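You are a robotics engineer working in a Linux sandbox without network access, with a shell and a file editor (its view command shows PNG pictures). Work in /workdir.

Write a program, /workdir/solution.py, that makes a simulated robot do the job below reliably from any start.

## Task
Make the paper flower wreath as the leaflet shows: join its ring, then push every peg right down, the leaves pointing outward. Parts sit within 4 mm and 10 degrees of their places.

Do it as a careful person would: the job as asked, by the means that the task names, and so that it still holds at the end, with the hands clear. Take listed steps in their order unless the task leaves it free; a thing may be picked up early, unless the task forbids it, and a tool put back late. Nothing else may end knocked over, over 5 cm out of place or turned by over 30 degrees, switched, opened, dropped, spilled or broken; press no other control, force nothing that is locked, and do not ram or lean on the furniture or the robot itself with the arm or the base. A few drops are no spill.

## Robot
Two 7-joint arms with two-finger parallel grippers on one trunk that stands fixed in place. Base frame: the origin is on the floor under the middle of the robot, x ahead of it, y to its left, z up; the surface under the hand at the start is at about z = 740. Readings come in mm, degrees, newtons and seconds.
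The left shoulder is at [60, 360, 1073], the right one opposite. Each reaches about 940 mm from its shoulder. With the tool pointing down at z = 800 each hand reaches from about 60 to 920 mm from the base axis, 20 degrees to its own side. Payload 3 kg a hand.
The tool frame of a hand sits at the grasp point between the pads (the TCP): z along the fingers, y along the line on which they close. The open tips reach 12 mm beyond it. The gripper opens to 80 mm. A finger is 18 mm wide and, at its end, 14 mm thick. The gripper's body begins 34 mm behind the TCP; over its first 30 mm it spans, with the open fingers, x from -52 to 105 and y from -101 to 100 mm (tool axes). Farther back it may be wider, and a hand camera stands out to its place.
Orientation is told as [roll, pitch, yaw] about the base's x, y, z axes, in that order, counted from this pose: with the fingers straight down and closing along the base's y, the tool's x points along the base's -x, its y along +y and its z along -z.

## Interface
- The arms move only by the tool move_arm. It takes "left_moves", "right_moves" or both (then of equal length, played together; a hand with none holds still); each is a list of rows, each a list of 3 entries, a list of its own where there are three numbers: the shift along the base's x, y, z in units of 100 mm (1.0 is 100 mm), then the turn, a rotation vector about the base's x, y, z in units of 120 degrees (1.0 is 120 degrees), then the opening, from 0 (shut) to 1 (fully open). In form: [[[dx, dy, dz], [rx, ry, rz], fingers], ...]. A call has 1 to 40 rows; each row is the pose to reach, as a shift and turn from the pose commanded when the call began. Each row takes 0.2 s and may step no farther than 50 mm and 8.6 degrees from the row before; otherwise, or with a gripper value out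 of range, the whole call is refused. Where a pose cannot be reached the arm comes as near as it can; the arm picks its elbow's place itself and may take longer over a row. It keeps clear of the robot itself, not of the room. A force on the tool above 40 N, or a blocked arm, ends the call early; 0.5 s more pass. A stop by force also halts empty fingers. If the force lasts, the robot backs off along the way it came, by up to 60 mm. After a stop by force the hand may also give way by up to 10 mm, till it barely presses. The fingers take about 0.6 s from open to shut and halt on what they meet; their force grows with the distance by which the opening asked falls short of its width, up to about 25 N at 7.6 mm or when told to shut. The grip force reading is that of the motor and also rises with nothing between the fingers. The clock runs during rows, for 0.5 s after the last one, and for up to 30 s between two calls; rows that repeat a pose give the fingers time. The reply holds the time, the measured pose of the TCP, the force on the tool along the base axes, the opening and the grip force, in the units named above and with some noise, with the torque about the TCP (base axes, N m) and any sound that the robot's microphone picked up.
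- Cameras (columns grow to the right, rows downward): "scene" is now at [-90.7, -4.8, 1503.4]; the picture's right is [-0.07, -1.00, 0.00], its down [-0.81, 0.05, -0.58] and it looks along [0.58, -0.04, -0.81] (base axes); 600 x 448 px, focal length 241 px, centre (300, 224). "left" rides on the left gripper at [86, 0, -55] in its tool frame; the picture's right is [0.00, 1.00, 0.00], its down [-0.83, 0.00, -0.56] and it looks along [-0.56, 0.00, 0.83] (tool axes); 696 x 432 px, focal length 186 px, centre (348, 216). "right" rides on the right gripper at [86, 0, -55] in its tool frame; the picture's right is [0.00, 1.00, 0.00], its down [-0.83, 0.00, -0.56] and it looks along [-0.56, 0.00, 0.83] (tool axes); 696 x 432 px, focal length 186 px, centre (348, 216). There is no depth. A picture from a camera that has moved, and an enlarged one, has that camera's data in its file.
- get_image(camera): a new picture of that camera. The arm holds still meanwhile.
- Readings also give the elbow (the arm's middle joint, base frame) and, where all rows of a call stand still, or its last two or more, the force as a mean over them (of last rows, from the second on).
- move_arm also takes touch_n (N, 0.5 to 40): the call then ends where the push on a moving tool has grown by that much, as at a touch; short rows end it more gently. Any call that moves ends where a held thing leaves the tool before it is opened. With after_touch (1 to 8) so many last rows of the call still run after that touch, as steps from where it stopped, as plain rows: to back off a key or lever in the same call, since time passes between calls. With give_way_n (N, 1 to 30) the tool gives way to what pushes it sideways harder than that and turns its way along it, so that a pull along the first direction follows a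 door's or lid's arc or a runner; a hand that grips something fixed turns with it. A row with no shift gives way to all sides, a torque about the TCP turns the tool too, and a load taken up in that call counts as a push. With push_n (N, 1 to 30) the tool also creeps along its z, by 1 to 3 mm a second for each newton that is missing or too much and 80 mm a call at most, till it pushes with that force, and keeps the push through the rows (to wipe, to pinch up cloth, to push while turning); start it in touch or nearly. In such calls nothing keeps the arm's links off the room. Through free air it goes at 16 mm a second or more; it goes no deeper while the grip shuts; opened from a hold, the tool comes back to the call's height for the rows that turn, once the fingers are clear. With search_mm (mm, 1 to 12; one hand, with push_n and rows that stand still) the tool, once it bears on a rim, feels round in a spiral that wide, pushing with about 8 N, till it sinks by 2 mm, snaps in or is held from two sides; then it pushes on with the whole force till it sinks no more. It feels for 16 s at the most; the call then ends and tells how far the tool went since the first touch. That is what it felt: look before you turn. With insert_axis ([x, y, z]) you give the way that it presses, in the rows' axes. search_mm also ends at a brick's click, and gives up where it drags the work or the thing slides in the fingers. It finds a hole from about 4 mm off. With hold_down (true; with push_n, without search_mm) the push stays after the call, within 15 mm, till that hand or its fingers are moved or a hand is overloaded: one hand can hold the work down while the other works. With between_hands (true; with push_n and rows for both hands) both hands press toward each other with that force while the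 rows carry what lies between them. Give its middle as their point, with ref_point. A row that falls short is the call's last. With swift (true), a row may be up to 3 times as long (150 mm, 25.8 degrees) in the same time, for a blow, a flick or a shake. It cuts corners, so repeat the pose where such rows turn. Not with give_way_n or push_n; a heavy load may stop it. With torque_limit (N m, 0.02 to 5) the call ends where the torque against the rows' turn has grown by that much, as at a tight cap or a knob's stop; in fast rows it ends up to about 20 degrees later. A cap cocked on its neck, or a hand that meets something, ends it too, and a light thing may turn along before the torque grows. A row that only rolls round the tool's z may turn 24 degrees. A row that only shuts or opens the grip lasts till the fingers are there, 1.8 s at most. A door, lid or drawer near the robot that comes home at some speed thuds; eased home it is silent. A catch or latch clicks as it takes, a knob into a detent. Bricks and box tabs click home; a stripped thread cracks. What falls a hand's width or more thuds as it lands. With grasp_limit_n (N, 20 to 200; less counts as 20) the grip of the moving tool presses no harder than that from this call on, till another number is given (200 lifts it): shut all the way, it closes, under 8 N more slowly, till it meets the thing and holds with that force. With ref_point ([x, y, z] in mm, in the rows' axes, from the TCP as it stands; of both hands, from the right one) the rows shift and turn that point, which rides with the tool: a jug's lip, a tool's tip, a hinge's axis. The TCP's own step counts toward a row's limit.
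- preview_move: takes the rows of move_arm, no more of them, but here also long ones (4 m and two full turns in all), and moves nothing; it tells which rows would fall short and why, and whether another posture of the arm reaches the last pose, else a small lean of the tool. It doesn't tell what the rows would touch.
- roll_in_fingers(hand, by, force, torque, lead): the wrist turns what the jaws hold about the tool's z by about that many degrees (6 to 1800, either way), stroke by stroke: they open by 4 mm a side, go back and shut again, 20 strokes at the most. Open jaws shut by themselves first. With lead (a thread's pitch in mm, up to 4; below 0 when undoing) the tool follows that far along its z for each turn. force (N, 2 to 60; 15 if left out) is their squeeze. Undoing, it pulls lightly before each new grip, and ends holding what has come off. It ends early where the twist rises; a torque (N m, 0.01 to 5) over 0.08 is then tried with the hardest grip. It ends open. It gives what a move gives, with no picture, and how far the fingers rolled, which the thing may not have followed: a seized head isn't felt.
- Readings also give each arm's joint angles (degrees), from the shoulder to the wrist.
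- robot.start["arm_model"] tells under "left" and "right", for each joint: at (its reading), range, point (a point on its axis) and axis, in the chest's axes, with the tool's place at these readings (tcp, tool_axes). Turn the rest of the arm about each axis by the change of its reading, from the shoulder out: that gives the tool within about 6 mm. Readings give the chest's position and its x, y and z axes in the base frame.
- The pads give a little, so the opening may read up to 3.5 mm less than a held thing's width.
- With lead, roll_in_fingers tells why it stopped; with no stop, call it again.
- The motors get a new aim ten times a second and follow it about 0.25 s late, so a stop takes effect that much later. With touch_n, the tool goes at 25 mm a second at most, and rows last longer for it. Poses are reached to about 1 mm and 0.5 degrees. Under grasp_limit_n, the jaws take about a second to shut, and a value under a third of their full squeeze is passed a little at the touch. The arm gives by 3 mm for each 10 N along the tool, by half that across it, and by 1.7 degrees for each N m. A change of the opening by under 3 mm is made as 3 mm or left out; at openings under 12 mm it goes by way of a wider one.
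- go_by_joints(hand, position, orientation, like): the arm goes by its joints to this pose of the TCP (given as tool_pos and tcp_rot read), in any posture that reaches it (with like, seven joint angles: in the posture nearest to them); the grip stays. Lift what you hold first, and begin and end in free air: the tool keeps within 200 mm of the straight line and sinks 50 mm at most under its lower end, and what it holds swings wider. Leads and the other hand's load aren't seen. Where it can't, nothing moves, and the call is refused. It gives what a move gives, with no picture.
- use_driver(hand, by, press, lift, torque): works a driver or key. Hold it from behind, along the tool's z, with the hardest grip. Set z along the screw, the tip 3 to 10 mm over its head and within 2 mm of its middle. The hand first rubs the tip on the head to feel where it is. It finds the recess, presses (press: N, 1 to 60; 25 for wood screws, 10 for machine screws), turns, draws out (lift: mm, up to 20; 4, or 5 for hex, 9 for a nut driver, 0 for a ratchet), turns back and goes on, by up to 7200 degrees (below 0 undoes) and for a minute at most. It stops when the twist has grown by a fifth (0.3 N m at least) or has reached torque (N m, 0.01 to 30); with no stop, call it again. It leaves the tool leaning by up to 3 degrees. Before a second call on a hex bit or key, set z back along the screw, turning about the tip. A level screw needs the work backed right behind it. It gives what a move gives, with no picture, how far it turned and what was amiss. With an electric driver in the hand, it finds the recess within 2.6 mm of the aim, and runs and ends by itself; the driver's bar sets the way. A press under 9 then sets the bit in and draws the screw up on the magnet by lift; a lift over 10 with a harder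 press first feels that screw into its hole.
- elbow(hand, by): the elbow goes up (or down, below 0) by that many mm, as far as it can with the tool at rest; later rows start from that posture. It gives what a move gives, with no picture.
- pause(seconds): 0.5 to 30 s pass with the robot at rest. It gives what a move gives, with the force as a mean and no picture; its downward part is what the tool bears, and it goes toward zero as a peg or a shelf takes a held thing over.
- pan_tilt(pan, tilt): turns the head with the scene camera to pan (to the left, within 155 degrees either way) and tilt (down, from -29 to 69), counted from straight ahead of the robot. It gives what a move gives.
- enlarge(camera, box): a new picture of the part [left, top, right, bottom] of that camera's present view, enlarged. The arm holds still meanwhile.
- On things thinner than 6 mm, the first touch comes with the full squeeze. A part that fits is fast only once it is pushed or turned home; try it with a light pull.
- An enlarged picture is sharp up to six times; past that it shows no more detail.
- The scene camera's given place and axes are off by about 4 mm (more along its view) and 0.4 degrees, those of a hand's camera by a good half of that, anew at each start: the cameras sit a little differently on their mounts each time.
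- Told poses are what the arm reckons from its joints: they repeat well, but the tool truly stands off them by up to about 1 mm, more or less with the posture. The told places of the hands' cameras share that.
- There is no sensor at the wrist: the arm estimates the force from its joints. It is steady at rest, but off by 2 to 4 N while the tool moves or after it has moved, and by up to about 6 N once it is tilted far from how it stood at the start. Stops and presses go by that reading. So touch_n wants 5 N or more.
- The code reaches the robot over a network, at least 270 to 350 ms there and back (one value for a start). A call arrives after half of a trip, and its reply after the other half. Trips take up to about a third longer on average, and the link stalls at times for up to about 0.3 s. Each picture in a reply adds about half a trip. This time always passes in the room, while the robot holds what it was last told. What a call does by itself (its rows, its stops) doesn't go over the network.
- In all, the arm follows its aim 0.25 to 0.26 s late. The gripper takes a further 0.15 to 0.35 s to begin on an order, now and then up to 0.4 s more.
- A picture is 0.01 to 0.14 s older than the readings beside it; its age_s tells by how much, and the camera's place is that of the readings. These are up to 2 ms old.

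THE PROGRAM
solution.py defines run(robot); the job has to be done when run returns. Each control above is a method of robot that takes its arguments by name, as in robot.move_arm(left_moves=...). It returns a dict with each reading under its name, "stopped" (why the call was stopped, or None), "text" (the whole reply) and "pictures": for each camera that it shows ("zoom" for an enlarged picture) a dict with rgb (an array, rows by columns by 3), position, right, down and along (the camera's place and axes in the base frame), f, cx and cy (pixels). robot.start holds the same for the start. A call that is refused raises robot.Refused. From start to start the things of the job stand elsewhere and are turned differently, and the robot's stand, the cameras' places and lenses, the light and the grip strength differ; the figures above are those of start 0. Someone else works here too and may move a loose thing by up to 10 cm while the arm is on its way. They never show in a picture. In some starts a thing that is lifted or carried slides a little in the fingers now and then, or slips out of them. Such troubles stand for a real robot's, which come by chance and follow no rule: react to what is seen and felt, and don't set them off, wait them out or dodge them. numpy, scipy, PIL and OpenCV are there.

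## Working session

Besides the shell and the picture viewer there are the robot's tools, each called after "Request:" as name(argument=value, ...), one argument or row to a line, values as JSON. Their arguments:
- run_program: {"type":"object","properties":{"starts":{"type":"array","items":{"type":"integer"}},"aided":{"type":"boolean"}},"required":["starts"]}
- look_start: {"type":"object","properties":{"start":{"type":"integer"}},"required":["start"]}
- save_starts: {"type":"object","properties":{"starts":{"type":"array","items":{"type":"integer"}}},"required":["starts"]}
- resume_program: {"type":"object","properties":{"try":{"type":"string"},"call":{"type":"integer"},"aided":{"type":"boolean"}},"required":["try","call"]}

Start 0 reads:
t: 0.0
left_tool_pos: [505.7, 260.9, 1030.7]
left_tcp_rot: [0.0, 0.0, 0.0]
left_contact_force: [0.0, 0.0, 0.0]
left_wrist_torque: [0.0, 0.0, 0.0]
left_finger_gap: 79.9
left_gripper_force: 0.2
left_joint angles: [7.3, -12.8, 5.1, 139.2, 1.4, 53.6, 11.4]
left_elbow: [69.0, 351.0, 1399.0]
right_tool_pos: [406.4, -58.4, 1073.9]
right_tcp_rot: [0.0, 0.0, 0.0]
right_contact_force: [0.0, 0.0, 0.0]
right_wrist_torque: [0.0, 0.0, 0.0]
right_finger_gap: 79.9
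right_gripper_force: 0.0
right_joint angles: [31.4, -15.4, 9.1, 134.9, 2.8, 60.3, 38.8]
right_elbow: [49.0, -352.0, 1399.0]
chest position: [0.1, 0.1, 1073.0]
chest axes: [[1.0, 0.0, 0.0], [0.0, 1.0, 0.0], [0.0, 0.0, 1.0]]
head pan, tilt: [-3.8, 54.3]
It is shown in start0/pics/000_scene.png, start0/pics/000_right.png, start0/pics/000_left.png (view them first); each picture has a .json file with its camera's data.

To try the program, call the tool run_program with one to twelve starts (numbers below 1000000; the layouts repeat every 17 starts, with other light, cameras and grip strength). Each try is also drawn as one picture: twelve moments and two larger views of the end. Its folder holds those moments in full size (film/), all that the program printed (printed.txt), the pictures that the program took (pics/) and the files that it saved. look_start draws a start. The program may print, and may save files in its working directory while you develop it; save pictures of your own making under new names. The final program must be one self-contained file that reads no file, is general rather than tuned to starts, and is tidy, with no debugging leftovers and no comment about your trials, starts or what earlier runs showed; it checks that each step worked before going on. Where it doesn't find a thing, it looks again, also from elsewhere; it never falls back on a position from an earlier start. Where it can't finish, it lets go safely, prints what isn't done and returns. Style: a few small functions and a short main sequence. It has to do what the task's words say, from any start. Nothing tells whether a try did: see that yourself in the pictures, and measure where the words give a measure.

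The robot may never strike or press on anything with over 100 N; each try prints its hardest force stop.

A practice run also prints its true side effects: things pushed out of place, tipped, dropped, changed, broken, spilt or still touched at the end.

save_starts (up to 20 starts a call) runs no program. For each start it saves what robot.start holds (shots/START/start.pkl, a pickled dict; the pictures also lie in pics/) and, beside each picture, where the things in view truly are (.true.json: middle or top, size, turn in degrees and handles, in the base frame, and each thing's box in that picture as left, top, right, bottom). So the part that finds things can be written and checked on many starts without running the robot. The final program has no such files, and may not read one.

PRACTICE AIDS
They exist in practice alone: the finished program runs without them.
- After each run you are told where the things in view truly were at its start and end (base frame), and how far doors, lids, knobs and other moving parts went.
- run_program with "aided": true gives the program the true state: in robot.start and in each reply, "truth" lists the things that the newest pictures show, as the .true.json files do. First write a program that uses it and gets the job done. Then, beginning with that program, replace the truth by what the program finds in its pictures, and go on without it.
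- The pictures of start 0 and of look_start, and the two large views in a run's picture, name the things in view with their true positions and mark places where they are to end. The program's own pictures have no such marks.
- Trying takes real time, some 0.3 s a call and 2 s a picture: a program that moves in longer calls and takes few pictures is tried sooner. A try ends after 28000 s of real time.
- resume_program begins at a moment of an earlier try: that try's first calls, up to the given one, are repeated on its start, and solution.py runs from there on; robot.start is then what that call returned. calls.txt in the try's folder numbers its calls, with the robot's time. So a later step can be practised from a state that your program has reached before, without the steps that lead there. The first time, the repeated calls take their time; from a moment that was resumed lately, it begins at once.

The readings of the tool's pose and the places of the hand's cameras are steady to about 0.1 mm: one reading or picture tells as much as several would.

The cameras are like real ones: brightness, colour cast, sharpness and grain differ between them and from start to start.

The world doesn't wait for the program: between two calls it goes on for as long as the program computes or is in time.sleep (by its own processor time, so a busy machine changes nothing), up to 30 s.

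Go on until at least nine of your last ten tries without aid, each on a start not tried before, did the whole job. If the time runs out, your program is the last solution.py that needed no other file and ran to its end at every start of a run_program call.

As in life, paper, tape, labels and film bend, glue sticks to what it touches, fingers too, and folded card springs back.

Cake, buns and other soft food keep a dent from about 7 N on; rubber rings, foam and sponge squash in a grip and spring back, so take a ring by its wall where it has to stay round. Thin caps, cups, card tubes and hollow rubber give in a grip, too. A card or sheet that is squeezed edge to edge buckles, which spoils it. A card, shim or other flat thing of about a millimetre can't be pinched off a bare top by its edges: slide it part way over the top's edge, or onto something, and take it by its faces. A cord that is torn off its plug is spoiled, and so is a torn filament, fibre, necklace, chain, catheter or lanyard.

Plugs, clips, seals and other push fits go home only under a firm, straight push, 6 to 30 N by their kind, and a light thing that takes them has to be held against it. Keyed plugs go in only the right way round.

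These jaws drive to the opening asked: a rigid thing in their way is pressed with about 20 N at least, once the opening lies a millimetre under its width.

```bash
cd /workdir; ls -laR . | head -50; cat start0/pics/*.json; nproc; python3 -V
```

```text
.:
total 16
drwxr-xr-x  4 agent agent 4096 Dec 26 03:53 .
drwxr-xr-x 22 root  root  4096 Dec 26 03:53 ..
drwxr-xr-x  2 agent agent 4096 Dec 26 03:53 pics
drwxr-xr-x  3 agent agent 4096 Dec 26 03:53 start0

./pics:
total 8
drwxr-xr-x 2 agent agent 4096 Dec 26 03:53 .
drwxr-xr-x 4 agent agent 4096 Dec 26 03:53 ..

./start0:
total 12
drwxr-xr-x 3 agent agent 4096 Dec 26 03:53 .
drwxr-xr-x 4 agent agent 4096 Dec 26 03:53 ..
drwxr-xr-x 2 agent agent 4096 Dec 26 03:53 pics

./start0/pics:
total 1256
drwxr-xr-x 2 agent agent   4096 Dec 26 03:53 .
drwxr-xr-x 3 agent agent   4096 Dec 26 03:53 ..
-rw-r--r-- 1 agent agent    193 Jan  1  1970 000_left.json
-rw-r--r-- 1 agent agent 456069 Jan  1  1970 000_left.png
-rw-r--r-- 1 agent agent    193 Jan  1  1970 000_right.json
-rw-r--r-- 1 agent agent 407181 Jan  1  1970 000_right.png
-rw-r--r-- 1 agent agent    196 Jan  1  1970 000_scene.json
-rw-r--r-- 1 agent agent 395471 Jan  1  1970 000_scene.png
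{"position": [420.0, 261.3, 1084.9], "right": [-0.0012, 1.0, -0.0001], "down": [0.8272, 0.001, 0.5619], "along": [0.5619, 0.0006, -0.8272], "f": 186.2, "cx": 348.0, "cy": 216.0, "age_s": 0.029}{"position": [321.2, -58.5, 1129.4], "right": [-0.0015, 1.0, 0.0003], "down": [0.8267, 0.0011, 0.5625], "along": [0.5625, 0.0012, -0.8267], "f": 186.2, "cx": 348.0, "cy": 216.0, "age_s": 0.036}{"position": [-90.7, -4.8, 1503.4], "right": [-0.0655, -0.9979, 0.0], "down": [-0.8108, 0.0532, -0.5828], "along": [0.5816, -0.0382, -0.8126], "f": 241.2, "cx": 300.0, "cy": 224.0, "age_s": 0.026}2
Python 3.13.15
```

View /workdir/start0/pics/000_scene.png

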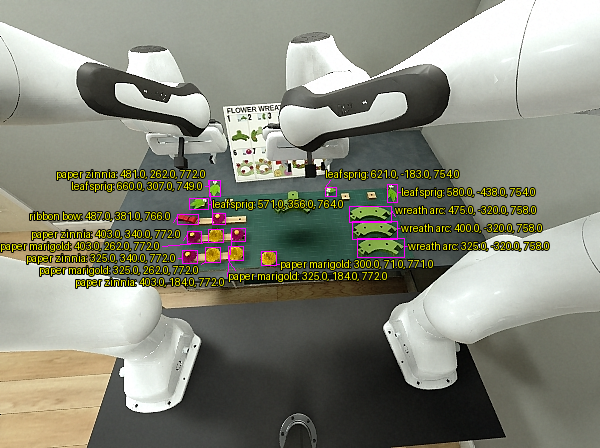

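View /workdir/start0/pics/000_right.png

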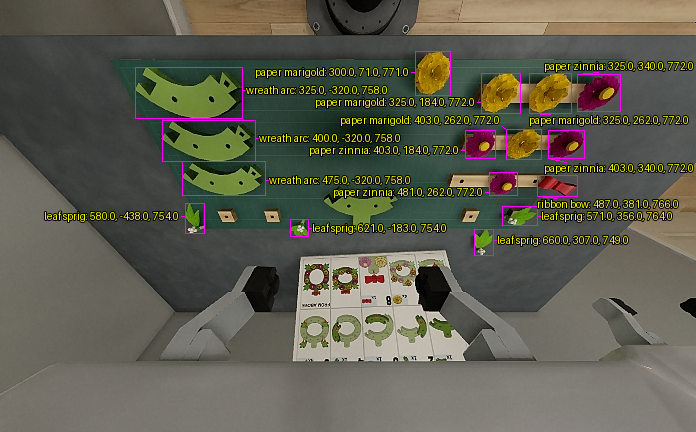

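View /workdir/start0/pics/000_left.png

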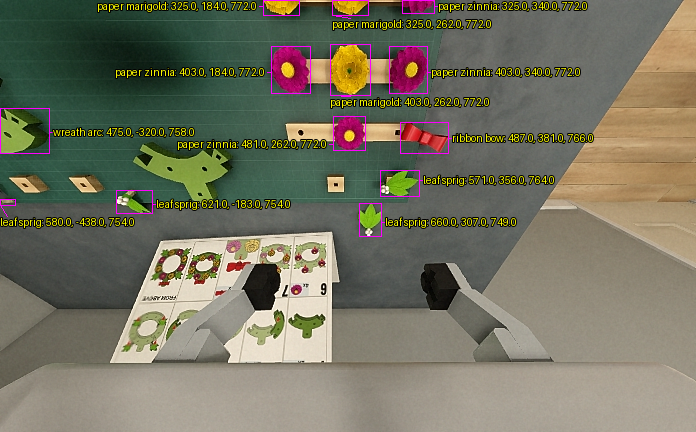

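Request:
save_starts(
  starts=[0,1,2,3,4,5,6,7,8,9,10,11,12,13,14,15,16],
)

```text
shots/0: start.pkl, pics/000_scene.true.json, pics/000_right.true.json, pics/000_left.true.json
shots/1: start.pkl, pics/000_scene.true.json, pics/000_right.true.json, pics/000_left.true.json
shots/2: start.pkl, pics/000_scene.true.json, pics/000_right.true.json, pics/000_left.true.json
shots/3: start.pkl, pics/000_scene.true.json, pics/000_right.true.json, pics/000_left.true.json
shots/4: start.pkl, pics/000_scene.true.json, pics/000_right.true.json, pics/000_left.true.json
shots/5: start.pkl, pics/000_scene.true.json, pics/000_right.true.json, pics/000_left.true.json
shots/6: start.pkl, pics/000_scene.true.json, pics/000_right.true.json, pics/000_left.true.json
shots/7: start.pkl, pics/000_scene.true.json, pics/000_right.true.json, pics/000_left.true.json
shots/8: start.pkl, pics/000_scene.true.json, pics/000_right.true.json, pics/000_left.true.json
shots/9: start.pkl, pics/000_scene.true.json, pics/000_right.true.json, pics/000_left.true.json
shots/10: start.pkl, pics/000_scene.true.json, pics/000_right.true.json, pics/000_left.true.json
shots/11: start.pkl, pics/000_scene.true.json, pics/000_right.true.json, pics/000_left.true.json
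shots/12: start.pkl, pics/000_scene.true.json, pics/000_right.true.json, pics/000_left.true.json
shots/13: start.pkl, pics/000_scene.true.json, pics/000_right.true.json, pics/000_left.true.json
shots/14: start.pkl, pics/000_scene.true.json, pics/000_right.true.json, pics/000_left.true.json
shots/15: start.pkl, pics/000_scene.true.json, pics/000_right.true.json, pics/000_left.true.json
shots/16: start.pkl, pics/000_scene.true.json, pics/000_right.true.json, pics/000_left.true.json
```

Request:
look_start(
  start=1,
)

```text
t: 0.0
left_tool_pos: [486.1, 319.9, 1087.9]
left_tcp_rot: [0.0, 0.0, 0.0]
left_contact_force: [0.0, 0.0, 0.0]
left_wrist_torque: [0.0, 0.0, 0.0]
left_finger_gap: 80.1
left_gripper_force: 0.1
left_joint angles: [2.4, -21.5, 2.7, 138.7, 1.1, 62.8, 4.4]
left_elbow: [20.1, 358.0, 1397.1]
right_tool_pos: [530.1, -166.0, 1081.5]
right_tcp_rot: [0.0, 0.0, 0.0]
right_contact_force: [0.0, 0.0, 0.0]
right_wrist_torque: [0.0, 0.0, 0.0]
right_finger_gap: 80.1
right_gripper_force: 0.1
right_joint angles: [16.0, -7.1, 6.2, 125.2, 0.9, 61.9, 21.8]
right_elbow: [97.9, -340.0, 1397.0]
chest position: [0.2, 0.1, 1072.8]
chest axes: [[1.0, 0.0, 0.0], [0.0, 1.0, 0.0], [0.0, 0.0, 1.0]]
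head pan, tilt: [4.6, 53.6]
pictures: runs/002_start1/pics/000_scene.png, runs/002_start1/pics/000_right.png, runs/002_start1/pics/000_left.png
```

```bash
cd /workdir; ls -R shots/0 runs; cat shots/0/pics/000_scene.true.json; echo; cat shots/0/pics/000_right.true.json; python3 -c "
import pickle
d=pickle.load(open('shots/0/start.pkl','rb'))
for k,v in d.items():
    if k!='pictures': print(k, v)
    else:
        for c,p in v.items(): print(c,{a:(b if a!='rgb' else b.shape) for a,b in p.items()})
"
```

```text
runs:
002_start1

runs/002_start1:
pics

runs/002_start1/pics:
000_left.json
000_left.png
000_right.json
000_right.png
000_scene.json
000_scene.png

shots/0:
pics
start.pkl

shots/0/pics:
000_left.json
000_left.png
000_left.true.json
000_right.json
000_right.png
000_right.true.json
000_scene.json
000_scene.png
000_scene.true.json
{"time_s": 0.0, "things": [{"name": "wreath arc", "centre": [325.0, -320.0, 758.0], "size": [166.0, 70.0, 18.0], "yaw": -90.0, "tilt": 0, "foot_top_z": [749.0, 767.0], "box": [357, 238, 404, 257]}, {"name": "wreath arc", "centre": [400.0, -320.0, 758.0], "size": [166.0, 70.0, 18.0], "yaw": -90.0, "tilt": 0, "foot_top_z": [749.0, 767.0], "box": [352, 221, 397, 239]}, {"name": "wreath arc", "centre": [475.0, -320.0, 758.0], "size": [166.0, 70.0, 18.0], "yaw": -90.0, "tilt": 0, "foot_top_z": [749.0, 767.0], "box": [349, 206, 391, 222]}, {"name": "leaf sprig", "centre": [571.0, 356.0, 764.0], "size": [74.0, 49.0, 33.0], "yaw": 101.0, "tilt": 5, "foot_top_z": [745.0, 784.0], "box": [189, 198, 208, 209]}, {"name": "leaf sprig", "centre": [660.0, 307.0, 749.0], "size": [74.0, 49.0, 33.0], "yaw": 176.0, "tilt": 15, "foot_top_z": [724.0, 774.0], "box": [209, 180, 220, 196]}, {"name": "leaf sprig", "centre": [621.0, -183.0, 754.0], "size": [74.0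, 49.0, 33.0], "yaw": -25.0, "tilt": 23, "foot_top_z": [725.0, 783.0], "box": [325, 187, 336, 196]}, {"name": "leaf sprig", "centre": [580.0, -438.0, 754.0], "size": [74.0, 49.0, 33.0], "yaw": -175.0, "tilt": 28, "foot_top_z": [719.0, 789.0], "box": [387, 184, 397, 202]}, {"name": "paper zinnia", "centre": [325.0, 340.0, 772.0], "size": [48.0, 48.0, 44.0], "yaw": -90.0, "tilt": 0, "foot_top_z": [750.0, 794.0], "box": [182, 250, 197, 263]}, {"name": "paper marigold", "centre": [325.0, 262.0, 772.0], "size": [48.0, 48.0, 44.0], "yaw": -90.0, "tilt": 0, "foot_top_z": [750.0, 794.0], "box": [205, 247, 220, 262]}, {"name": "paper zinnia", "centre": [403.0, 340.0, 772.0], "size": [48.0, 48.0, 44.0], "yaw": -90.0, "tilt": 0, "foot_top_z": [750.0, 794.0], "box": [187, 231, 201, 243]}, {"name": "paper marigold", "centre": [325.0, 184.0, 772.0], "size": [48.0, 48.0, 44.0], "yaw": -90.0, "tilt": 0, "foot_top_z": [750.0, 794.0], "box": [228, 246, 243, 260]}, {"name": "paper zinnia", "centre": [403.0, 184.0, 772.0], "size": [48.0, 48.0, 44.0], "yaw": -90.0, "tilt": 0, "foot_top_z": [750.0, 794.0], "box": [231, 228, 245, 241]}, {"name": "paper marigold", "centre": [403.0, 262.0, 772.0], "size": [48.0, 48.0, 44.0], "yaw": -90.0, "tilt": 0, "foot_top_z": [750.0, 794.0], "box": [208, 229, 223, 242]}, {"name": "paper zinnia", "centre": [481.0, 262.0, 772.0], "size": [48.0, 48.0, 44.0], "yaw": -90.0, "tilt": 0, "foot_top_z": [750.0, 794.0], "box": [212, 213, 225, 224]}, {"name": "paper marigold", "centre": [300.0, 71.0, 771.0], "size": [48.0, 48.0, 44.0], "yaw": -49.0, "tilt": 0, "foot_top_z": [749.0, 793.0], "box": [261, 251, 276, 265]}, {"name": "ribbon bow", "centre": [487.0, 381.0, 766.0], "size": [73.0, 26.0, 33.0], "yaw": -107.0, "tilt": 0, "foot_top_z": [749.0, 782.0], "box": [177,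 214, 198, 224]}]}
{"time_s": 0.0, "things": [{"name": "wreath arc", "centre": [325.0, -320.0, 758.0], "size": [166.0, 70.0, 18.0], "yaw": -90.0, "tilt": 0, "foot_top_z": [749.0, 767.0], "box": [135, 67, 242, 118]}, {"name": "wreath arc", "centre": [400.0, -320.0, 758.0], "size": [166.0, 70.0, 18.0], "yaw": -90.0, "tilt": 0, "foot_top_z": [749.0, 767.0], "box": [162, 120, 255, 161]}, {"name": "wreath arc", "centre": [475.0, -320.0, 758.0], "size": [166.0, 70.0, 18.0], "yaw": -90.0, "tilt": 0, "foot_top_z": [749.0, 767.0], "box": [182, 161, 265, 195]}, {"name": "leaf sprig", "centre": [571.0, 356.0, 764.0], "size": [74.0, 49.0, 33.0], "yaw": 101.0, "tilt": 5, "foot_top_z": [745.0, 784.0], "box": [502, 206, 537, 225]}, {"name": "leaf sprig", "centre": [660.0, 307.0, 749.0], "size": [74.0, 49.0, 33.0], "yaw": 176.0, "tilt": 15, "foot_top_z": [724.0, 774.0], "box": [474, 229, 493, 255]}, {"name": "leaf sprig", "centre": [621.0, -183.0, 754.0], "size": [74.0, 49.0, 33.0], "yaw": -25.0, "tilt": 23, "foot_top_z": [725.0, 783.0], "box": [290, 219, 308, 236]}, {"name": "leaf sprig", "centre": [580.0, -438.0, 754.0], "size": [74.0, 49.0, 33.0], "yaw": -175.0, "tilt": 28, "foot_top_z": [719.0, 789.0], "box": [185, 203, 204, 233]}, {"name": "paper zinnia", "centre": [325.0, 340.0, 772.0], "size": [48.0, 48.0, 44.0], "yaw": -90.0, "tilt": 0, "foot_top_z": [750.0, 794.0], "box": [577, 74, 620, 111]}, {"name": "paper marigold", "centre": [325.0, 262.0, 772.0], "size": [48.0, 48.0, 44.0], "yaw": -90.0, "tilt": 0, "foot_top_z": [750.0, 794.0], "box": [529, 73, 571, 113]}, {"name": "paper zinnia", "centre": [403.0, 340.0, 772.0], "size": [48.0, 48.0, 44.0], "yaw": -90.0, "tilt": 0, "foot_top_z": [750.0, 794.0], "box": [548, 130, 584, 158]}, {"name": "paper marigold", "centre": [325.0, 184.0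, 772.0], "size": [48.0, 48.0, 44.0], "yaw": -90.0, "tilt": 0, "foot_top_z": [750.0, 794.0], "box": [481, 73, 520, 113]}, {"name": "paper zinnia", "centre": [403.0, 184.0, 772.0], "size": [48.0, 48.0, 44.0], "yaw": -90.0, "tilt": 0, "foot_top_z": [750.0, 794.0], "box": [465, 130, 495, 158]}, {"name": "paper marigold", "centre": [403.0, 262.0, 772.0], "size": [48.0, 48.0, 44.0], "yaw": -90.0, "tilt": 0, "foot_top_z": [750.0, 794.0], "box": [506, 129, 541, 159]}, {"name": "paper zinnia", "centre": [481.0, 262.0, 772.0], "size": [48.0, 48.0, 44.0], "yaw": -90.0, "tilt": 0, "foot_top_z": [750.0, 794.0], "box": [489, 172, 517, 195]}, {"name": "paper marigold", "centre": [300.0, 71.0, 771.0], "size": [48.0, 48.0, 44.0], "yaw": -49.0, "tilt": 0, "foot_top_z": [749.0, 793.0], "box": [415, 51, 450, 95]}, {"name": "ribbon bow", "centre": [487.0, 381.0, 766.0], "size": [73.0, 26.0, 33.0], "yaw": -107.0, "tilt": 0, "foot_top_z": [749.0, 782.0], "box": [537, 175, 577, 196]}]}stopped None
text t: 0.0
left_tool_pos: [505.7, 260.9, 1030.7]
left_tcp_rot: [0.0, 0.0, 0.0]
left_contact_force: [0.0, 0.0, 0.0]
left_wrist_torque: [0.0, 0.0, 0.0]
left_finger_gap: 79.9
left_gripper_force: 0.2
left_joint angles: [7.3, -12.8, 5.1, 139.2, 1.4, 53.6, 11.4]
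left_elbow: [69.0, 351.0, 1399.0]
right_tool_pos: [406.4, -58.4, 1073.9]
right_tcp_rot: [0.0, 0.0, 0.0]
right_contact_force: [0.0, 0.0, 0.0]
right_wrist_torque: [0.0, 0.0, 0.0]
right_finger_gap: 79.9
right_gripper_force: 0.0
right_joint angles: [31.4, -15.4, 9.1, 134.9, 2.8, 60.3, 38.8]
right_elbow: [49.0, -352.0, 1399.0]
chest position: [0.1, 0.1, 1073.0]
chest axes: [[1.0, 0.0, 0.0], [0.0, 1.0, 0.0], [0.0, 0.0, 1.0]]
head pan, tilt: [-3.8, 54.3]
t 0.0
left_tool_pos [505.7, 260.9, 1030.7]
left_tcp_rot [0.0, 0.0, 0.0]
left_contact_force [0.0, 0.0, 0.0]
left_wrist_torque [0.0, 0.0, 0.0]
left_finger_gap 79.9
left_gripper_force 0.2
left_joint angles [7.3, -12.8, 5.1, 139.2, 1.4, 53.6, 11.4]
left_elbow [69.0, 351.0, 1399.0]
right_tool_pos [406.4, -58.4, 1073.9]
right_tcp_rot [0.0, 0.0, 0.0]
right_contact_force [0.0, 0.0, 0.0]
right_wrist_torque [0.0, 0.0, 0.0]
right_finger_gap 79.9
right_gripper_force 0.0
right_joint angles [31.4, -15.4, 9.1, 134.9, 2.8, 60.3, 38.8]
right_elbow [49.0, -352.0, 1399.0]
chest position [0.1, 0.1, 1073.0]
chest axes [[1.0, 0.0, 0.0], [0.0, 1.0, 0.0], [0.0, 0.0, 1.0]]
head pan, tilt [-3.8, 54.3]
scene {'position': array([ -90.7,   -4.8, 1503.4]), 'right': array([-0.0655, -0.9979,  0.    ]), 'down': array([-0.8108,  0.0532, -0.5828]), 'along': array([ 0.5816, -0.0382, -0.8126]), 'f': 241.2, 'cx': 300.0, 'cy': 224.0, 'age_s': 0.026, 'rgb': (448, 600, 3)}
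right {'position': array([ 321.2,  -58.5, 1129.4]), 'right': array([-1.5e-03,  1.0e+00,  3.0e-04]), 'down': array([0.8267, 0.0011, 0.5625]), 'along': array([ 0.5625,  0.0012, -0.8267]), 'f': 186.2, 'cx': 348.0, 'cy': 216.0, 'age_s': 0.036, 'rgb': (432, 696, 3)}
left {'position': array([ 420. ,  261.3, 1084.9]), 'right': array([-1.2e-03,  1.0e+00, -1.0e-04]), 'down': array([0.8272, 0.001 , 0.5619]), 'along': array([ 5.619e-01,  6.000e-04, -8.272e-01]), 'f': 186.2, 'cx': 348.0, 'cy': 216.0, 'age_s': 0.029, 'rgb': (432, 696, 3)}
arm_model {'left': {'at': [7.33, -12.81, 5.09, 139.19, 1.41, 53.59, 11.45], 'range': [[-164.0, 164.0], [-99.0, 99.0], [-164.0, 164.0], [6.0, 174.0], [-164.0, 164.0], [-33.0, 179.0], [-209.0, 119.0]], 'point': [[60.0, 360.0, 0.0], [60.0, 360.0, 0.0], [-9.5, 368.9, 308.1], [69.1, 351.4, 326.4], [419.5, 278.3, 164.7], [419.5, 278.3, 164.7], [505.7, 260.9, 57.7]], 'axis': [[0.0, 0.0, -1.0], [0.1275, 0.9918, 0.0], [0.2198, -0.0283, -0.9751], [0.2129, 0.9769, 0.0197], [-0.7886, 0.1599, 0.5937], [0.1986, 0.9801, -0.0002], [0.0003, 0.0001, 1.0]], 'slides': [False, False, False, False, False, False, False], 'tcp': [505.7, 260.8, -42.3], 'tool_axes': [[-1.0, 0.0001, 0.0003], [0.0001, 1.0, -0.0001], [-0.0003, -0.0001, -1.0]]}, 'right': {'at': [31.42, -15.36, 9.12, 134.87, 2.77, 60.33, 38.83], 'range': [[-164.0, 164.0], [-99.0, 99.0], [-164.0, 164.0], [6.0, 174.0], [-164.0, 164.0], [-33.0, 179.0], [-209.0, 119.0]], 'point': [[60.0, -360.0, 0.0], [60.0, -360.0, 0.0], [-11.4, -403.6, 304.7], [48.8, -351.5, 326.3], [337.9, -113.5, 207.8], [337.9, -113.5, 207.8], [406.4, -58.3, 100.8]], 'axis': [[0.0, 0.0, 1.0], [-0.5214, 0.8533, 0.0], [-0.226, -0.1381, 0.9643], [-0.6452, 0.7628, -0.042], [0.6767, 0.5451, -0.495], [-0.6273, 0.7788, 0.0], [0.0, 0.0, -1.0]], 'slides':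 [False, False, False, False, False, False, False], 'tcp': [406.4, -58.3, 0.8], 'tool_axes': [[-1.0, -0.0003, 0.0], [-0.0003, 1.0, 0.0], [0.0, 0.0, -1.0]]}}
```

View /workdir/runs/002_start1/pics/000_scene.png

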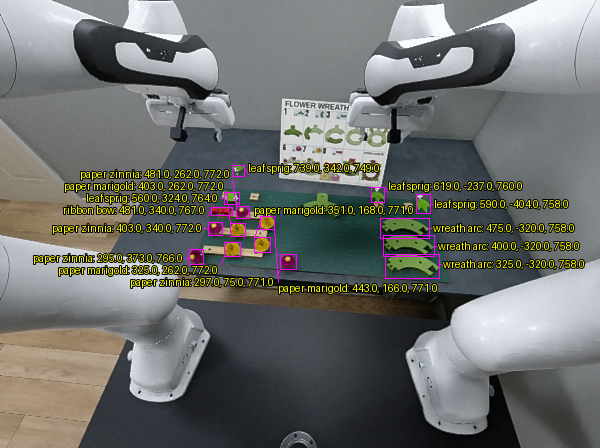

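View /workdir/runs/002_start1/pics/000_right.png

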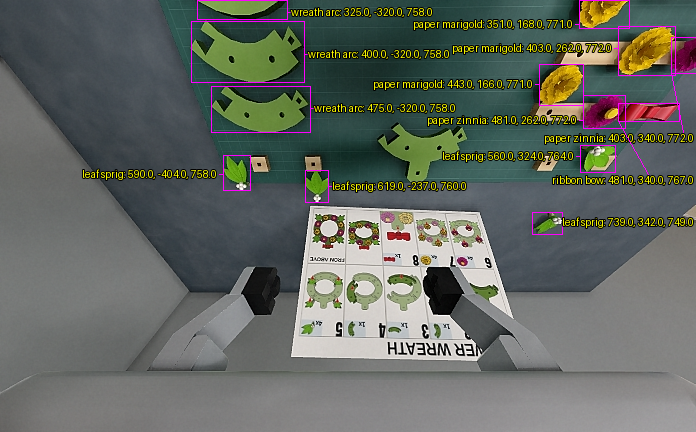

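```bash
cd /workdir; python3 -c "
import json
for s in range(17):
    seen={}
    for c in ['scene','right','left']:
        for t in json.load(open(f'shots/{s}/pics/000_{c}.true.json'))['things']:
            seen[(t['name'],tuple(t['centre']))]=t
    print('START',s,len(seen))
    for k,t in sorted(seen.items()):
        print('   ',t['name'],t['centre'],t['yaw'],t['tilt'], [k for k in t if k not in ('name','centre','size','yaw','tilt','foot_top_z','box')] or '')
"
```

```text
START 0 16
    leaf sprig [571.0, 356.0, 764.0] 101.0 5 
    leaf sprig [580.0, -438.0, 754.0] -175.0 28 
    leaf sprig [621.0, -183.0, 754.0] -25.0 23 
    leaf sprig [660.0, 307.0, 749.0] 176.0 15 
    paper marigold [300.0, 71.0, 771.0] -49.0 0 
    paper marigold [325.0, 184.0, 772.0] -90.0 0 
    paper marigold [325.0, 262.0, 772.0] -90.0 0 
    paper marigold [403.0, 262.0, 772.0] -90.0 0 
    paper zinnia [325.0, 340.0, 772.0] -90.0 0 
    paper zinnia [403.0, 184.0, 772.0] -90.0 0 
    paper zinnia [403.0, 340.0, 772.0] -90.0 0 
    paper zinnia [481.0, 262.0, 772.0] -90.0 0 
    ribbon bow [487.0, 381.0, 766.0] -107.0 0 
    wreath arc [325.0, -320.0, 758.0] -90.0 0 
    wreath arc [400.0, -320.0, 758.0] -90.0 0 
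    wreath arc [475.0, -320.0, 758.0] -90.0 0 
START 1 16
    leaf sprig [560.0, 324.0, 764.0] 57.0 2 
    leaf sprig [590.0, -404.0, 758.0] -158.0 15 
    leaf sprig [619.0, -237.0, 760.0] 177.0 6 
    leaf sprig [739.0, 342.0, 749.0] 8.0 15 
    paper marigold [325.0, 262.0, 772.0] -90.0 0 
    paper marigold [351.0, 168.0, 771.0] 148.0 0 
    paper marigold [403.0, 262.0, 772.0] -90.0 0 
    paper marigold [443.0, 166.0, 771.0] -136.0 0 
    paper zinnia [295.0, 373.0, 766.0] -157.0 47 
    paper zinnia [297.0, 75.0, 771.0] 35.0 0 
    paper zinnia [403.0, 340.0, 772.0] -90.0 0 
    paper zinnia [481.0, 262.0, 772.0] -90.0 0 
    ribbon bow [481.0, 340.0, 767.0] -90.0 0 
    wreath arc [325.0, -320.0, 758.0] -90.0 0 
    wreath arc [400.0, -320.0, 758.0] -90.0 0 
    wreath arc [475.0, -320.0, 758.0] -90.0 0 
START 2 16
    leaf sprig [580.0, 441.0, 758.0] 21.0 15 
    leaf sprig [609.0, -232.0, 758.0] 75.0 15 
    leaf sprig [621.0, -101.0, 753.0] 113.0 7 
    leaf sprig [788.0, 394.0, 749.0] 60.0 15 
    paper marigold [311.0, 34.0, 771.0] 41.0 0 
    paper marigold [325.0, 412.0, 772.0] -90.0 0 
    paper marigold [403.0, 412.0, 772.0] -90.0 0 
    paper marigold [441.0, 338.0, 771.0] 26.0 0 
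    paper zinnia [294.0, 169.0, 771.0] 76.0 0 
    paper zinnia [316.0, 279.0, 771.0] -115.0 0 
    paper zinnia [325.0, 490.0, 772.0] -90.0 0 
    paper zinnia [403.0, 490.0, 772.0] -90.0 0 
    ribbon bow [480.0, 529.0, 766.0] -16.0 0 
    wreath arc [325.0, -170.0, 758.0] -90.0 0 
    wreath arc [400.0, -170.0, 758.0] -90.0 0 
    wreath arc [475.0, -170.0, 758.0] -90.0 0 
START 3 16
    leaf sprig [619.0, -188.0, 764.0] -11.0 2 
    leaf sprig [654.0, -316.0, 761.0] 167.0 8 
    leaf sprig [672.0, 232.0, 753.0] 114.0 7 
    leaf sprig [693.0, 346.0, 749.0] 84.0 15 
    paper marigold [355.0, 322.0, 771.0] -54.0 0 
    paper marigold [417.0, 28.0, 771.0] -132.0 0 
    paper marigold [453.0, 312.0, 772.0] -90.0 0 
    paper marigold [531.0, 234.0, 772.0] -90.0 0 
    paper zinnia [377.0, 487.0, 762.0] -141.0 180 
    paper zinnia [392.0, 142.0, 771.0] 128.0 0 
    paper zinnia [453.0, 390.0, 772.0] -90.0 0 
    paper zinnia [531.0, 312.0, 772.0] -90.0 0 
    ribbon bow [375.0, 234.0, 768.0] -67.0 0 
    wreath arc [375.0, -270.0, 758.0] -90.0 0 
    wreath arc [450.0, -270.0, 758.0] -90.0 0 
    wreath arc [525.0, -270.0, 758.0] -90.0 0 
START 4 16
    leaf sprig [672.0, -330.0, 765.0] -90.0 4 
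    leaf sprig [677.0, -159.0, 760.0] 162.0 20 
    leaf sprig [707.0, 415.0, 764.0] 160.0 46 
    leaf sprig [712.0, 285.0, 755.0] 58.0 29 
    paper marigold [389.0, 222.0, 771.0] -66.0 0 
    paper marigold [425.0, 312.0, 772.0] -90.0 0 
    paper marigold [503.0, 312.0, 772.0] -90.0 0 
    paper marigold [581.0, 234.0, 772.0] -90.0 0 
    paper zinnia [404.0, 89.0, 771.0] -157.0 0 
    paper zinnia [425.0, 390.0, 772.0] -90.0 0 
    paper zinnia [469.0, 200.0, 771.0] 78.0 0 
    paper zinnia [503.0, 390.0, 772.0] -90.0 0 
    ribbon bow [607.0, 386.0, 765.0] -159.0 31 
    wreath arc [426.0, -269.0, 758.0] -90.0 0 
    wreath arc [501.0, -269.0, 758.0] -90.0 0 
    wreath arc [576.0, -269.0, 758.0] -90.0 0 
START 5 16
    leaf sprig [568.0, 337.0, 758.0] -161.0 15 
    leaf sprig [573.0, 242.0, 758.0] -176.0 15 
    leaf sprig [624.0, -212.0, 754.0] -58.0 28 
    leaf sprig [632.0, -317.0, 754.0] -3.0 23 
    paper marigold [304.0, 160.0, 771.0] 14.0 0 
    paper marigold [325.0, 312.0, 772.0] -90.0 0 
    paper marigold [403.0, 312.0, 772.0] -90.0 0 
    paper marigold [409.0, -86.0, 771.0] -53.0 0 
    paper zinnia [325.0, 390.0, 772.0] -90.0 0 
    paper zinnia [372.0, 63.0, 771.0] -102.0 0 
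    paper zinnia [403.0, 390.0, 772.0] -90.0 0 
    paper zinnia [481.0, 312.0, 772.0] -90.0 0 
    ribbon bow [481.0, 390.0, 767.0] -90.0 0 
    wreath arc [326.0, -269.0, 758.0] -90.0 0 
    wreath arc [401.0, -269.0, 758.0] -90.0 0 
    wreath arc [476.0, -269.0, 758.0] -90.0 0 
START 6 16
    leaf sprig [764.0, 129.0, 758.0] -19.0 15 
    leaf sprig [772.0, 317.0, 765.0] -90.0 4 
    leaf sprig [790.0, -191.0, 758.0] 38.0 15 
    leaf sprig [806.0, -355.0, 758.0] 65.0 28 
    paper marigold [525.0, 262.0, 772.0] -90.0 0 
    paper marigold [534.0, 75.0, 771.0] -123.0 0 
    paper marigold [603.0, 262.0, 772.0] -90.0 0 
    paper marigold [622.0, -112.0, 771.0] 72.0 0 
    paper zinnia [494.0, 335.0, 771.0] 149.0 0 
    paper zinnia [511.0, -61.0, 771.0] -101.0 0 
    paper zinnia [603.0, 340.0, 772.0] -90.0 0 
    paper zinnia [681.0, 262.0, 772.0] -90.0 0 
    ribbon bow [726.0, 365.0, 760.0] 92.0 91 
    wreath arc [525.0, -319.0, 758.0] -90.0 0 
    wreath arc [600.0, -320.0, 758.0] -90.0 0 
    wreath arc [675.0, -320.0, 758.0] -90.0 0 
START 7 16
    leaf sprig [570.0, 125.0, 758.0] 64.0 15 
    leaf sprig [608.0, -385.0, 758.0] -47.0 15 
    leaf sprig [695.0, 347.0, 753.0] 51.0 26 
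    leaf sprig [838.0, -308.0, 749.0] 5.0 15 
    paper marigold [369.0, -51.0, 771.0] 89.0 0 
    paper marigold [375.0, 262.0, 772.0] -90.0 0 
    paper marigold [387.0, 101.0, 771.0] -125.0 0 
    paper marigold [453.0, 262.0, 772.0] -90.0 0 
    paper zinnia [375.0, 340.0, 772.0] -90.0 0 
    paper zinnia [453.0, 184.0, 772.0] -90.0 0 
    paper zinnia [453.0, 340.0, 772.0] -90.0 0 
    paper zinnia [531.0, 262.0, 772.0] -90.0 0 
    ribbon bow [531.0, 340.0, 767.0] -90.0 0 
    wreath arc [376.0, -319.0, 758.0] -90.0 0 
    wreath arc [451.0, -319.0, 758.0] -90.0 0 
    wreath arc [526.0, -319.0, 758.0] -90.0 0 
START 8 16
    leaf sprig [504.0, -17.0, 758.0] -154.0 15 
    leaf sprig [550.0, 513.0, 760.0] 55.0 23 
    leaf sprig [572.0, -230.0, 765.0] -90.0 4 
    leaf sprig [593.0, 312.0, 758.0] 39.0 15 
    paper marigold [325.0, 412.0, 772.0] -90.0 0 
    paper marigold [369.0, 46.0, 771.0] -50.0 0 
    paper marigold [403.0, 412.0, 772.0] -90.0 0 
    paper marigold [481.0, 334.0, 772.0] -90.0 0 
    paper zinnia [325.0, 490.0, 772.0] -90.0 0 
    paper zinnia [363.0, 328.0, 771.0] 10.0 0 
    paper zinnia [403.0, 490.0, 772.0] -90.0 0 
    paper zinnia [481.0, 412.0, 772.0] -90.0 0 
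    ribbon bow [334.0, 236.0, 766.0] 134.0 0 
    wreath arc [325.0, -170.0, 758.0] -90.0 0 
    wreath arc [400.0, -170.0, 758.0] -90.0 0 
    wreath arc [490.0, -201.0, 758.0] -91.0 0 
START 9 16
    leaf sprig [722.0, 367.0, 765.0] -90.0 4 
    leaf sprig [754.0, -123.0, 758.0] 103.0 15 
    leaf sprig [756.0, -314.0, 759.0] 17.0 23 
    leaf sprig [889.0, 322.0, 749.0] -166.0 15 
    paper marigold [453.0, 153.0, 771.0] -98.0 0 
    paper marigold [475.0, 312.0, 772.0] -90.0 0 
    paper marigold [553.0, 312.0, 772.0] -90.0 0 
    paper marigold [647.0, 159.0, 771.0] -69.0 0 
    paper zinnia [475.0, 390.0, 772.0] -90.0 0 
    paper zinnia [513.0, -55.0, 771.0] 123.0 0 
    paper zinnia [553.0, 390.0, 772.0] -90.0 0 
    paper zinnia [631.0, 312.0, 772.0] -90.0 0 
    ribbon bow [631.0, 390.0, 767.0] -90.0 0 
    wreath arc [475.0, -269.0, 758.0] -90.0 0 
    wreath arc [550.0, -270.0, 758.0] -90.0 0 
    wreath arc [625.0, -270.0, 758.0] -90.0 0 
START 10 16
    leaf sprig [686.0, -372.0, 753.0] 66.0 7 
    leaf sprig [704.0, 193.0, 758.0] 87.0 15 
    leaf sprig [719.0, 389.0, 753.0] 146.0 7 
    leaf sprig [854.0, -337.0, 749.0] 43.0 15 
    paper marigold [386.0, 47.0, 771.0] 139.0 0 
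    paper marigold [411.0, -51.0, 771.0] 157.0 0 
    paper marigold [425.0, 312.0, 772.0] -90.0 0 
    paper marigold [503.0, 312.0, 772.0] -90.0 0 
    paper zinnia [395.0, 412.0, 771.0] 155.0 0 
    paper zinnia [473.0, 75.0, 771.0] 125.0 0 
    paper zinnia [503.0, 390.0, 772.0] -90.0 0 
    paper zinnia [581.0, 312.0, 772.0] -90.0 0 
    ribbon bow [581.0, 390.0, 767.0] -90.0 0 
    wreath arc [426.0, -269.0, 758.0] -90.0 0 
    wreath arc [501.0, -269.0, 758.0] -90.0 0 
    wreath arc [576.0, -269.0, 758.0] -90.0 0 
START 11 16
    leaf sprig [622.0, -380.0, 765.0] -90.0 4 
    leaf sprig [636.0, -177.0, 758.0] 134.0 15 
    leaf sprig [653.0, 172.0, 758.0] 90.0 15 
    leaf sprig [706.0, 311.0, 749.0] 47.0 15 
    paper marigold [338.0, 54.0, 771.0] 13.0 0 
    paper marigold [345.0, 254.0, 771.0] -121.0 0 
    paper marigold [425.0, 80.0, 771.0] 99.0 0 
    paper marigold [453.0, 262.0, 772.0] -90.0 0 
    paper zinnia [347.0, -38.0, 771.0] 56.0 0 
    paper zinnia [347.0, 333.0, 771.0] -150.0 0 
    paper zinnia [453.0, 340.0, 772.0] -90.0 0 
    paper zinnia [531.0, 262.0, 772.0] -90.0 0 
    ribbon bow [531.0, 340.0, 767.0] -90.0 0 
    wreath arc [375.0, -320.0, 758.0] -90.0 0 
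    wreath arc [450.0, -320.0, 758.0] -90.0 0 
    wreath arc [525.0, -320.0, 758.0] -90.0 0 
START 12 16
    leaf sprig [623.0, -407.0, 758.0] -114.0 16 
    leaf sprig [624.0, -183.0, 758.0] -5.0 15 
    leaf sprig [659.0, 325.0, 755.0] 36.0 22 
    leaf sprig [688.0, 235.0, 754.0] 0.0 23 
    paper marigold [375.0, 262.0, 772.0] -90.0 0 
    paper marigold [400.0, 97.0, 771.0] 38.0 0 
    paper marigold [453.0, 262.0, 772.0] -91.0 0 
    paper marigold [556.0, 146.0, 766.0] -73.0 47 
    paper zinnia [375.0, 340.0, 772.0] -90.0 0 
    paper zinnia [453.0, 184.0, 772.0] -90.0 0 
    paper zinnia [453.0, 340.0, 772.0] -90.0 0 
    paper zinnia [498.0, 242.0, 766.0] -11.0 47 
    ribbon bow [531.0, 340.0, 767.0] -90.0 0 
    wreath arc [376.0, -319.0, 758.0] -90.0 0 
    wreath arc [451.0, -319.0, 758.0] -90.0 0 
    wreath arc [526.0, -319.0, 758.0] -90.0 0 
START 13 16
    leaf sprig [603.0, -390.0, 753.0] -145.0 7 
    leaf sprig [607.0, 185.0, 758.0] 111.0 15 
    leaf sprig [611.0, 287.0, 758.0] -74.0 15 
    leaf sprig [624.0, -239.0, 753.0] 176.0 7 
    paper marigold [325.0, 262.0, 772.0] -90.0 0 
    paper marigold [342.0, 127.0, 771.0] 1.0 0 
    paper marigold [403.0, 262.0, 772.0] -90.0 0 
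    paper marigold [490.0, 99.0, 771.0] 100.0 0 
    paper zinnia [302.0, 354.0, 771.0] -33.0 0 
    paper zinnia [321.0, 50.0, 771.0] -12.0 0 
    paper zinnia [403.0, 340.0, 772.0] -90.0 0 
    paper zinnia [481.0, 262.0, 772.0] -90.0 0 
    ribbon bow [494.0, 415.0, 750.0] -170.0 63 
    wreath arc [326.0, -319.0, 758.0] -90.0 0 
    wreath arc [401.0, -319.0, 758.0] -90.0 0 
    wreath arc [476.0, -319.0, 758.0] -90.0 0 
START 14 16
    leaf sprig [644.0, 503.0, 760.0] 62.0 21 
    leaf sprig [697.0, -245.0, 758.0] 85.0 15 
    leaf sprig [712.0, -61.0, 753.0] 125.0 7 
    leaf sprig [758.0, 380.0, 749.0] -2.0 15 
    paper marigold [425.0, 412.0, 772.0] -90.0 0 
    paper marigold [460.0, 275.0, 771.0] -38.0 0 
    paper marigold [503.0, 412.0, 772.0] -90.0 0 
    paper marigold [612.0, 345.0, 766.0] -29.0 47 
    paper zinnia [425.0, 490.0, 772.0] -90.0 0 
    paper zinnia [503.0, 490.0, 772.0] -90.0 0 
    paper zinnia [506.0, 45.0, 771.0] 146.0 0 
    paper zinnia [581.0, 412.0, 772.0] -90.0 0 
    ribbon bow [581.0, 490.0, 767.0] -90.0 0 
    wreath arc [425.0, -169.0, 758.0] -90.0 0 
    wreath arc [500.0, -169.0, 758.0] -90.0 0 
    wreath arc [575.0, -169.0, 758.0] -90.0 0 
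START 15 16
    leaf sprig [617.0, 324.0, 764.0] 3.0 4 
    leaf sprig [622.0, -280.0, 765.0] -90.0 4 
    leaf sprig [662.0, -173.0, 754.0] 43.0 27 
    leaf sprig [667.0, 423.0, 758.0] -86.0 15 
    paper marigold [373.0, 150.0, 771.0] 169.0 0 
    paper marigold [375.0, 362.0, 772.0] -90.0 0 
    paper marigold [416.0, 250.0, 771.0] -24.0 0 
    paper marigold [453.0, 362.0, 772.0] -90.0 0 
    paper zinnia [375.0, 440.0, 772.0] -90.0 0 
    paper zinnia [397.0, 67.0, 771.0] 155.0 0 
    paper zinnia [453.0, 440.0, 772.0] -90.0 0 
    paper zinnia [531.0, 362.0, 772.0] -90.0 0 
    ribbon bow [561.0, 437.0, 759.0] -86.0 62 
    wreath arc [376.0, -219.0, 758.0] -90.0 0 
    wreath arc [451.0, -219.0, 758.0] -90.0 0 
    wreath arc [525.0, -219.0, 758.0] -90.0 0 
START 16 16
    leaf sprig [672.0, 358.0, 764.0] -110.0 2 
    leaf sprig [675.0, -212.0, 764.0] -100.0 2 
    leaf sprig [681.0, 136.0, 758.0] -123.0 15 
    leaf sprig [714.0, -413.0, 756.0] -81.0 18 
    paper marigold [425.0, 262.0, 772.0] -90.0 0 
    paper marigold [438.0, 151.0, 771.0] 149.0 0 
    paper marigold [503.0, 262.0, 772.0] -90.0 0 
    paper marigold [581.0, 184.0, 772.0] -90.0 0 
    paper zinnia [402.0, 330.0, 771.0] -17.0 0 
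    paper zinnia [477.0, 70.0, 771.0] 80.0 0 
    paper zinnia [503.0, 340.0, 772.0] -90.0 0 
    paper zinnia [581.0, 262.0, 772.0] -90.0 0 
    ribbon bow [579.0, 374.0, 766.0] -148.0 0 
    wreath arc [425.0, -319.0, 758.0] -90.0 0 
    wreath arc [500.0, -319.0, 758.0] -90.0 0 
    wreath arc [575.0, -320.0, 758.0] -90.0 0 
```

```bash
cd /workdir; cat > solution.py <<'EOF'
import numpy as np
from scipy.spatial.transform import Rotation as Rot

def go(robot, st, hand, pos, rot=None, grip=1.0):
    p0 = np.array(st[hand+'_tool_pos'])
    R0 = Rot.from_euler('xyz', st[hand+'_tcp_rot'], degrees=True)
    R1 = R0 if rot is None else Rot.from_euler('xyz', rot, degrees=True)
    d = np.array(pos) - p0
    rv = (R1*R0.inv()).as_rotvec(degrees=True)
    n = int(max(1, np.ceil(np.linalg.norm(d)/40), np.ceil(np.linalg.norm(rv)/8)))
    rows = [[list(d*(i+1)/n/100), list(rv*(i+1)/n/120), grip] for i in range(n)]
    r = robot.move_arm(**{hand+'_moves': rows})
    print(r['text'])
    print(list(r['pictures']))
    return r

def run(robot):
    st = robot.start
    st = go(robot, st, 'left', [400, 500, 1050])
    st = go(robot, st, 'right', [400, -500, 1050])
    r = robot.get_image(camera='scene'); print(r['text'])
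    r = robot.enlarge(camera='scene', box=[215, 100, 335, 190]); print(r['text'])
    z = r['pictures']['zoom']; print({k: (v if k != 'rgb' else v.shape) for k, v in z.items()})
    robot.enlarge(camera='scene', box=[170, 170, 290, 270])
    robot.enlarge(camera='scene', box=[300, 170, 420, 270])
    st = go(robot, st, 'right', [650, 0, 950])
    robot.get_image(camera='right')
    r = robot.enlarge(camera='right', box=[200, 100, 500, 340])
    z = r['pictures']['zoom']; print({k: (v if k != 'rgb' else v.shape) for k, v in z.items()})
    st = go(robot, st, 'right', [500, 0, 850])
    robot.get_image(camera='right')
    st = go(robot, st, 'right', [400, -320, 850])
    robot.get_image(camera='right')
    st = go(robot, st, 'left', [400, 260, 870])
    robot.get_image(camera='left')
    st = go(robot, st, 'left', [570, 330, 840])
    robot.get_image(camera='left')
EOF
```

```text
(no output)
```

Request:
run_program(
  starts=[0],
  aided=true,
)

```text
start 0: the program ran to its end; ended at 25 s after 17 calls; force stops 0; side effects: none; picture: runs/003_start0/film.png
truly, at the start (base frame, mm): wreath arc middle [325.0, -320.0, 758.0], turned -90.0 degrees; wreath arc middle [400.0, -320.0, 758.0], turned -90.0 degrees; wreath arc middle [475.0, -320.0, 758.0], turned -90.0 degrees; leaf sprig middle [571.0, 356.0, 764.0], turned 101.0 degrees; leaf sprig middle [660.0, 307.0, 749.0], turned 176.0 degrees; leaf sprig middle [621.0, -183.0, 754.0], turned -25.0 degrees; leaf sprig middle [580.0, -438.0, 754.0], turned -175.0 degrees; paper zinnia middle [325.0, 340.0, 772.0], turned -90.0 degrees; paper marigold middle [325.0, 262.0, 772.0], turned -90.0 degrees; paper zinnia middle [403.0, 340.0, 772.0], turned -90.0 degrees; paper marigold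 middle [325.0, 184.0, 772.0], turned -90.0 degrees; paper zinnia middle [403.0, 184.0, 772.0], turned -90.0 degrees; paper marigold middle [403.0, 262.0, 772.0], turned -90.0 degrees; paper zinnia middle [481.0, 262.0, 772.0], turned -90.0 degrees; paper marigold middle [300.0, 71.0, 771.0], turned -49.0 degrees; ribbon bow middle [487.0, 381.0, 766.0], turned -107.0 degrees
truly, at the end (base frame, mm): wreath arc middle [325.0, -320.0, 758.0], turned -90.0 degrees; wreath arc middle [400.0, -320.0, 758.0], turned -90.0 degrees; wreath arc middle [475.0, -320.0, 758.0], turned -90.0 degrees; leaf sprig middle [571.0, 356.0, 764.0], turned 101.0 degrees; leaf sprig middle [660.0, 307.0, 749.0], turned 176.0 degrees; leaf sprig middle [621.0, -183.0, 754.0], turned -25.0 degrees; leaf sprig middle [580.0, -438.0, 754.0], turned -175.0 degrees; paper zinnia middle [325.0, 340.0, 772.0], turned -90.0 degrees; paper marigold middle [325.0, 262.0, 772.0], turned -90.0 degrees; paper zinnia middle [403.0, 340.0, 772.0], turned -90.0 degrees; paper marigold middle [325.0, 184.0, 772.0], turned -90.0 degrees; paper zinnia middle [403.0, 184.0, 772.0], turned -90.0 degrees; paper marigold middle [403.0, 262.0, 772.0], turned -90.0 degrees; paper zinnia middle [481.0, 262.0, 772.0], turned -90.0 degrees; paper marigold middle [300.0, 71.0, 771.0], turned -49.0 degrees; ribbon bow middle [487.0, 381.0, 766.0], turned -107.0 degrees
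.0, 0.0001], [0.0, 1.0, 0.0], [-0.0001, 0.0, 1.0]]
head pan, tilt: [-3.8, 54.3]
[]
t: 18.9
left_tool_pos: [399.9, 499.8, 1049.5]
left_tcp_rot: [0.0, 0.0, 0.0]
left_contact_force: [1.0, 1.0, -2.9]
left_wrist_torque: [-0.15, -0.01, -0.16]
left_finger_gap: 79.9
left_gripper_force: 0.0
left_joint angles: [-7.4, -31.8, -14.3, 152.2, -8.7, 59.2, -15.2]
left_elbow: [-40.1, 367.0, 1384.1]
right_tool_pos: [399.3, -319.6, 849.9]
right_tcp_rot: [0.2, -0.1, 0.1]
right_contact_force: [-0.8, -0.6, 0.8]
right_wrist_torque: [-0.01, 0.07, -0.04]
right_finger_gap: 79.9
right_gripper_force: 0.0
right_joint angles: [20.7, -5.3, -15.1, 166.7, -3.9, 18.4, 9.3]
right_elbow: [113.9, -361.9, 1395.2]
right joints allow a turn about the tool's z of: [110.0, -260.0]
chest position: [0.2, 0.3, 1073.0]
chest axes: [[1.0, -0.0001, -0.0001], [0.0001, 1.0, -0.0002], [0.0001, 0.0002, 1.0]]
head pan, tilt: [-3.8, 54.3]
[]
t: 21.8
left_tool_pos: [399.2, 260.2, 870.6]
left_tcp_rot: [0.2, 0.1, 0.1]
left_contact_force: [0.4, 0.5, 0.1]
left_wrist_torque: [-0.17, 0.14, -0.07]
left_finger_gap: 79.9
left_gripper_force: 0.1
left_joint angles: [9.7, -8.0, 7.3, 164.6, 2.2, 23.5, 15.0]
left_elbow: [95.1, 342.9, 1397.1]
right_tool_pos: [399.2, -319.7, 850.0]
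right_tcp_rot: [0.0, 0.0, 0.0]
right_contact_force: [-1.1, -1.1, 1.0]
right_wrist_torque: [0.11, 0.01, 0.0]
right_finger_gap: 79.9
right_gripper_force: 0.0
right_joint angles: [20.6, -5.3, -15.0, 166.7, -4.3, 18.5, 9.8]
right_elbow: [113.9, -361.9, 1395.2]
left joints allow a turn about the tool's z of: [230.0, -110.0]
chest position: [-0.1, 0.2, 1073.0]
chest axes: [[1.0, 0.0, 0.0001], [0.0, 1.0, -0.0001], [-0.0001, 0.0001, 1.0]]
head pan, tilt: [-3.8, 54.4]
[]
t: 24.1
left_tool_pos: [570.8, 329.8, 839.7]
left_tcp_rot: [-0.1, 0.3, 0.0]
left_contact_force: [0.1, 0.0, -1.8]
left_wrist_torque: [-0.19, -0.05, 0.03]
left_finger_gap: 79.9
left_gripper_force: 0.0
left_joint angles: [2.0, 17.5, 1.3, 134.9, -0.7, 27.8, 3.8]
left_elbow: [233.9, 351.9, 1349.1]
right_tool_pos: [399.7, -320.0, 850.1]
right_tcp_rot: [0.0, 0.0, 0.0]
right_contact_force: [-0.6, -1.5, 1.6]
right_wrist_torque: [0.11, -0.03, 0.09]
right_finger_gap: 79.9
right_gripper_force: 0.0
right_joint angles: [20.5, -5.3, -15.0, 166.6, -4.3, 18.5, 9.7]
right_elbow: [114.7, -362.1, 1394.8]
left joints allow a turn about the tool's z of: [250.0, -160.0]
chest position: [0.0, -0.0, 1073.0]
chest axes: [[1.0, 0.0, 0.0001], [0.0, 1.0, 0.0001], [-0.0001, -0.0001, 1.0]]
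head pan, tilt: [-3.8, 54.4]
[]
```

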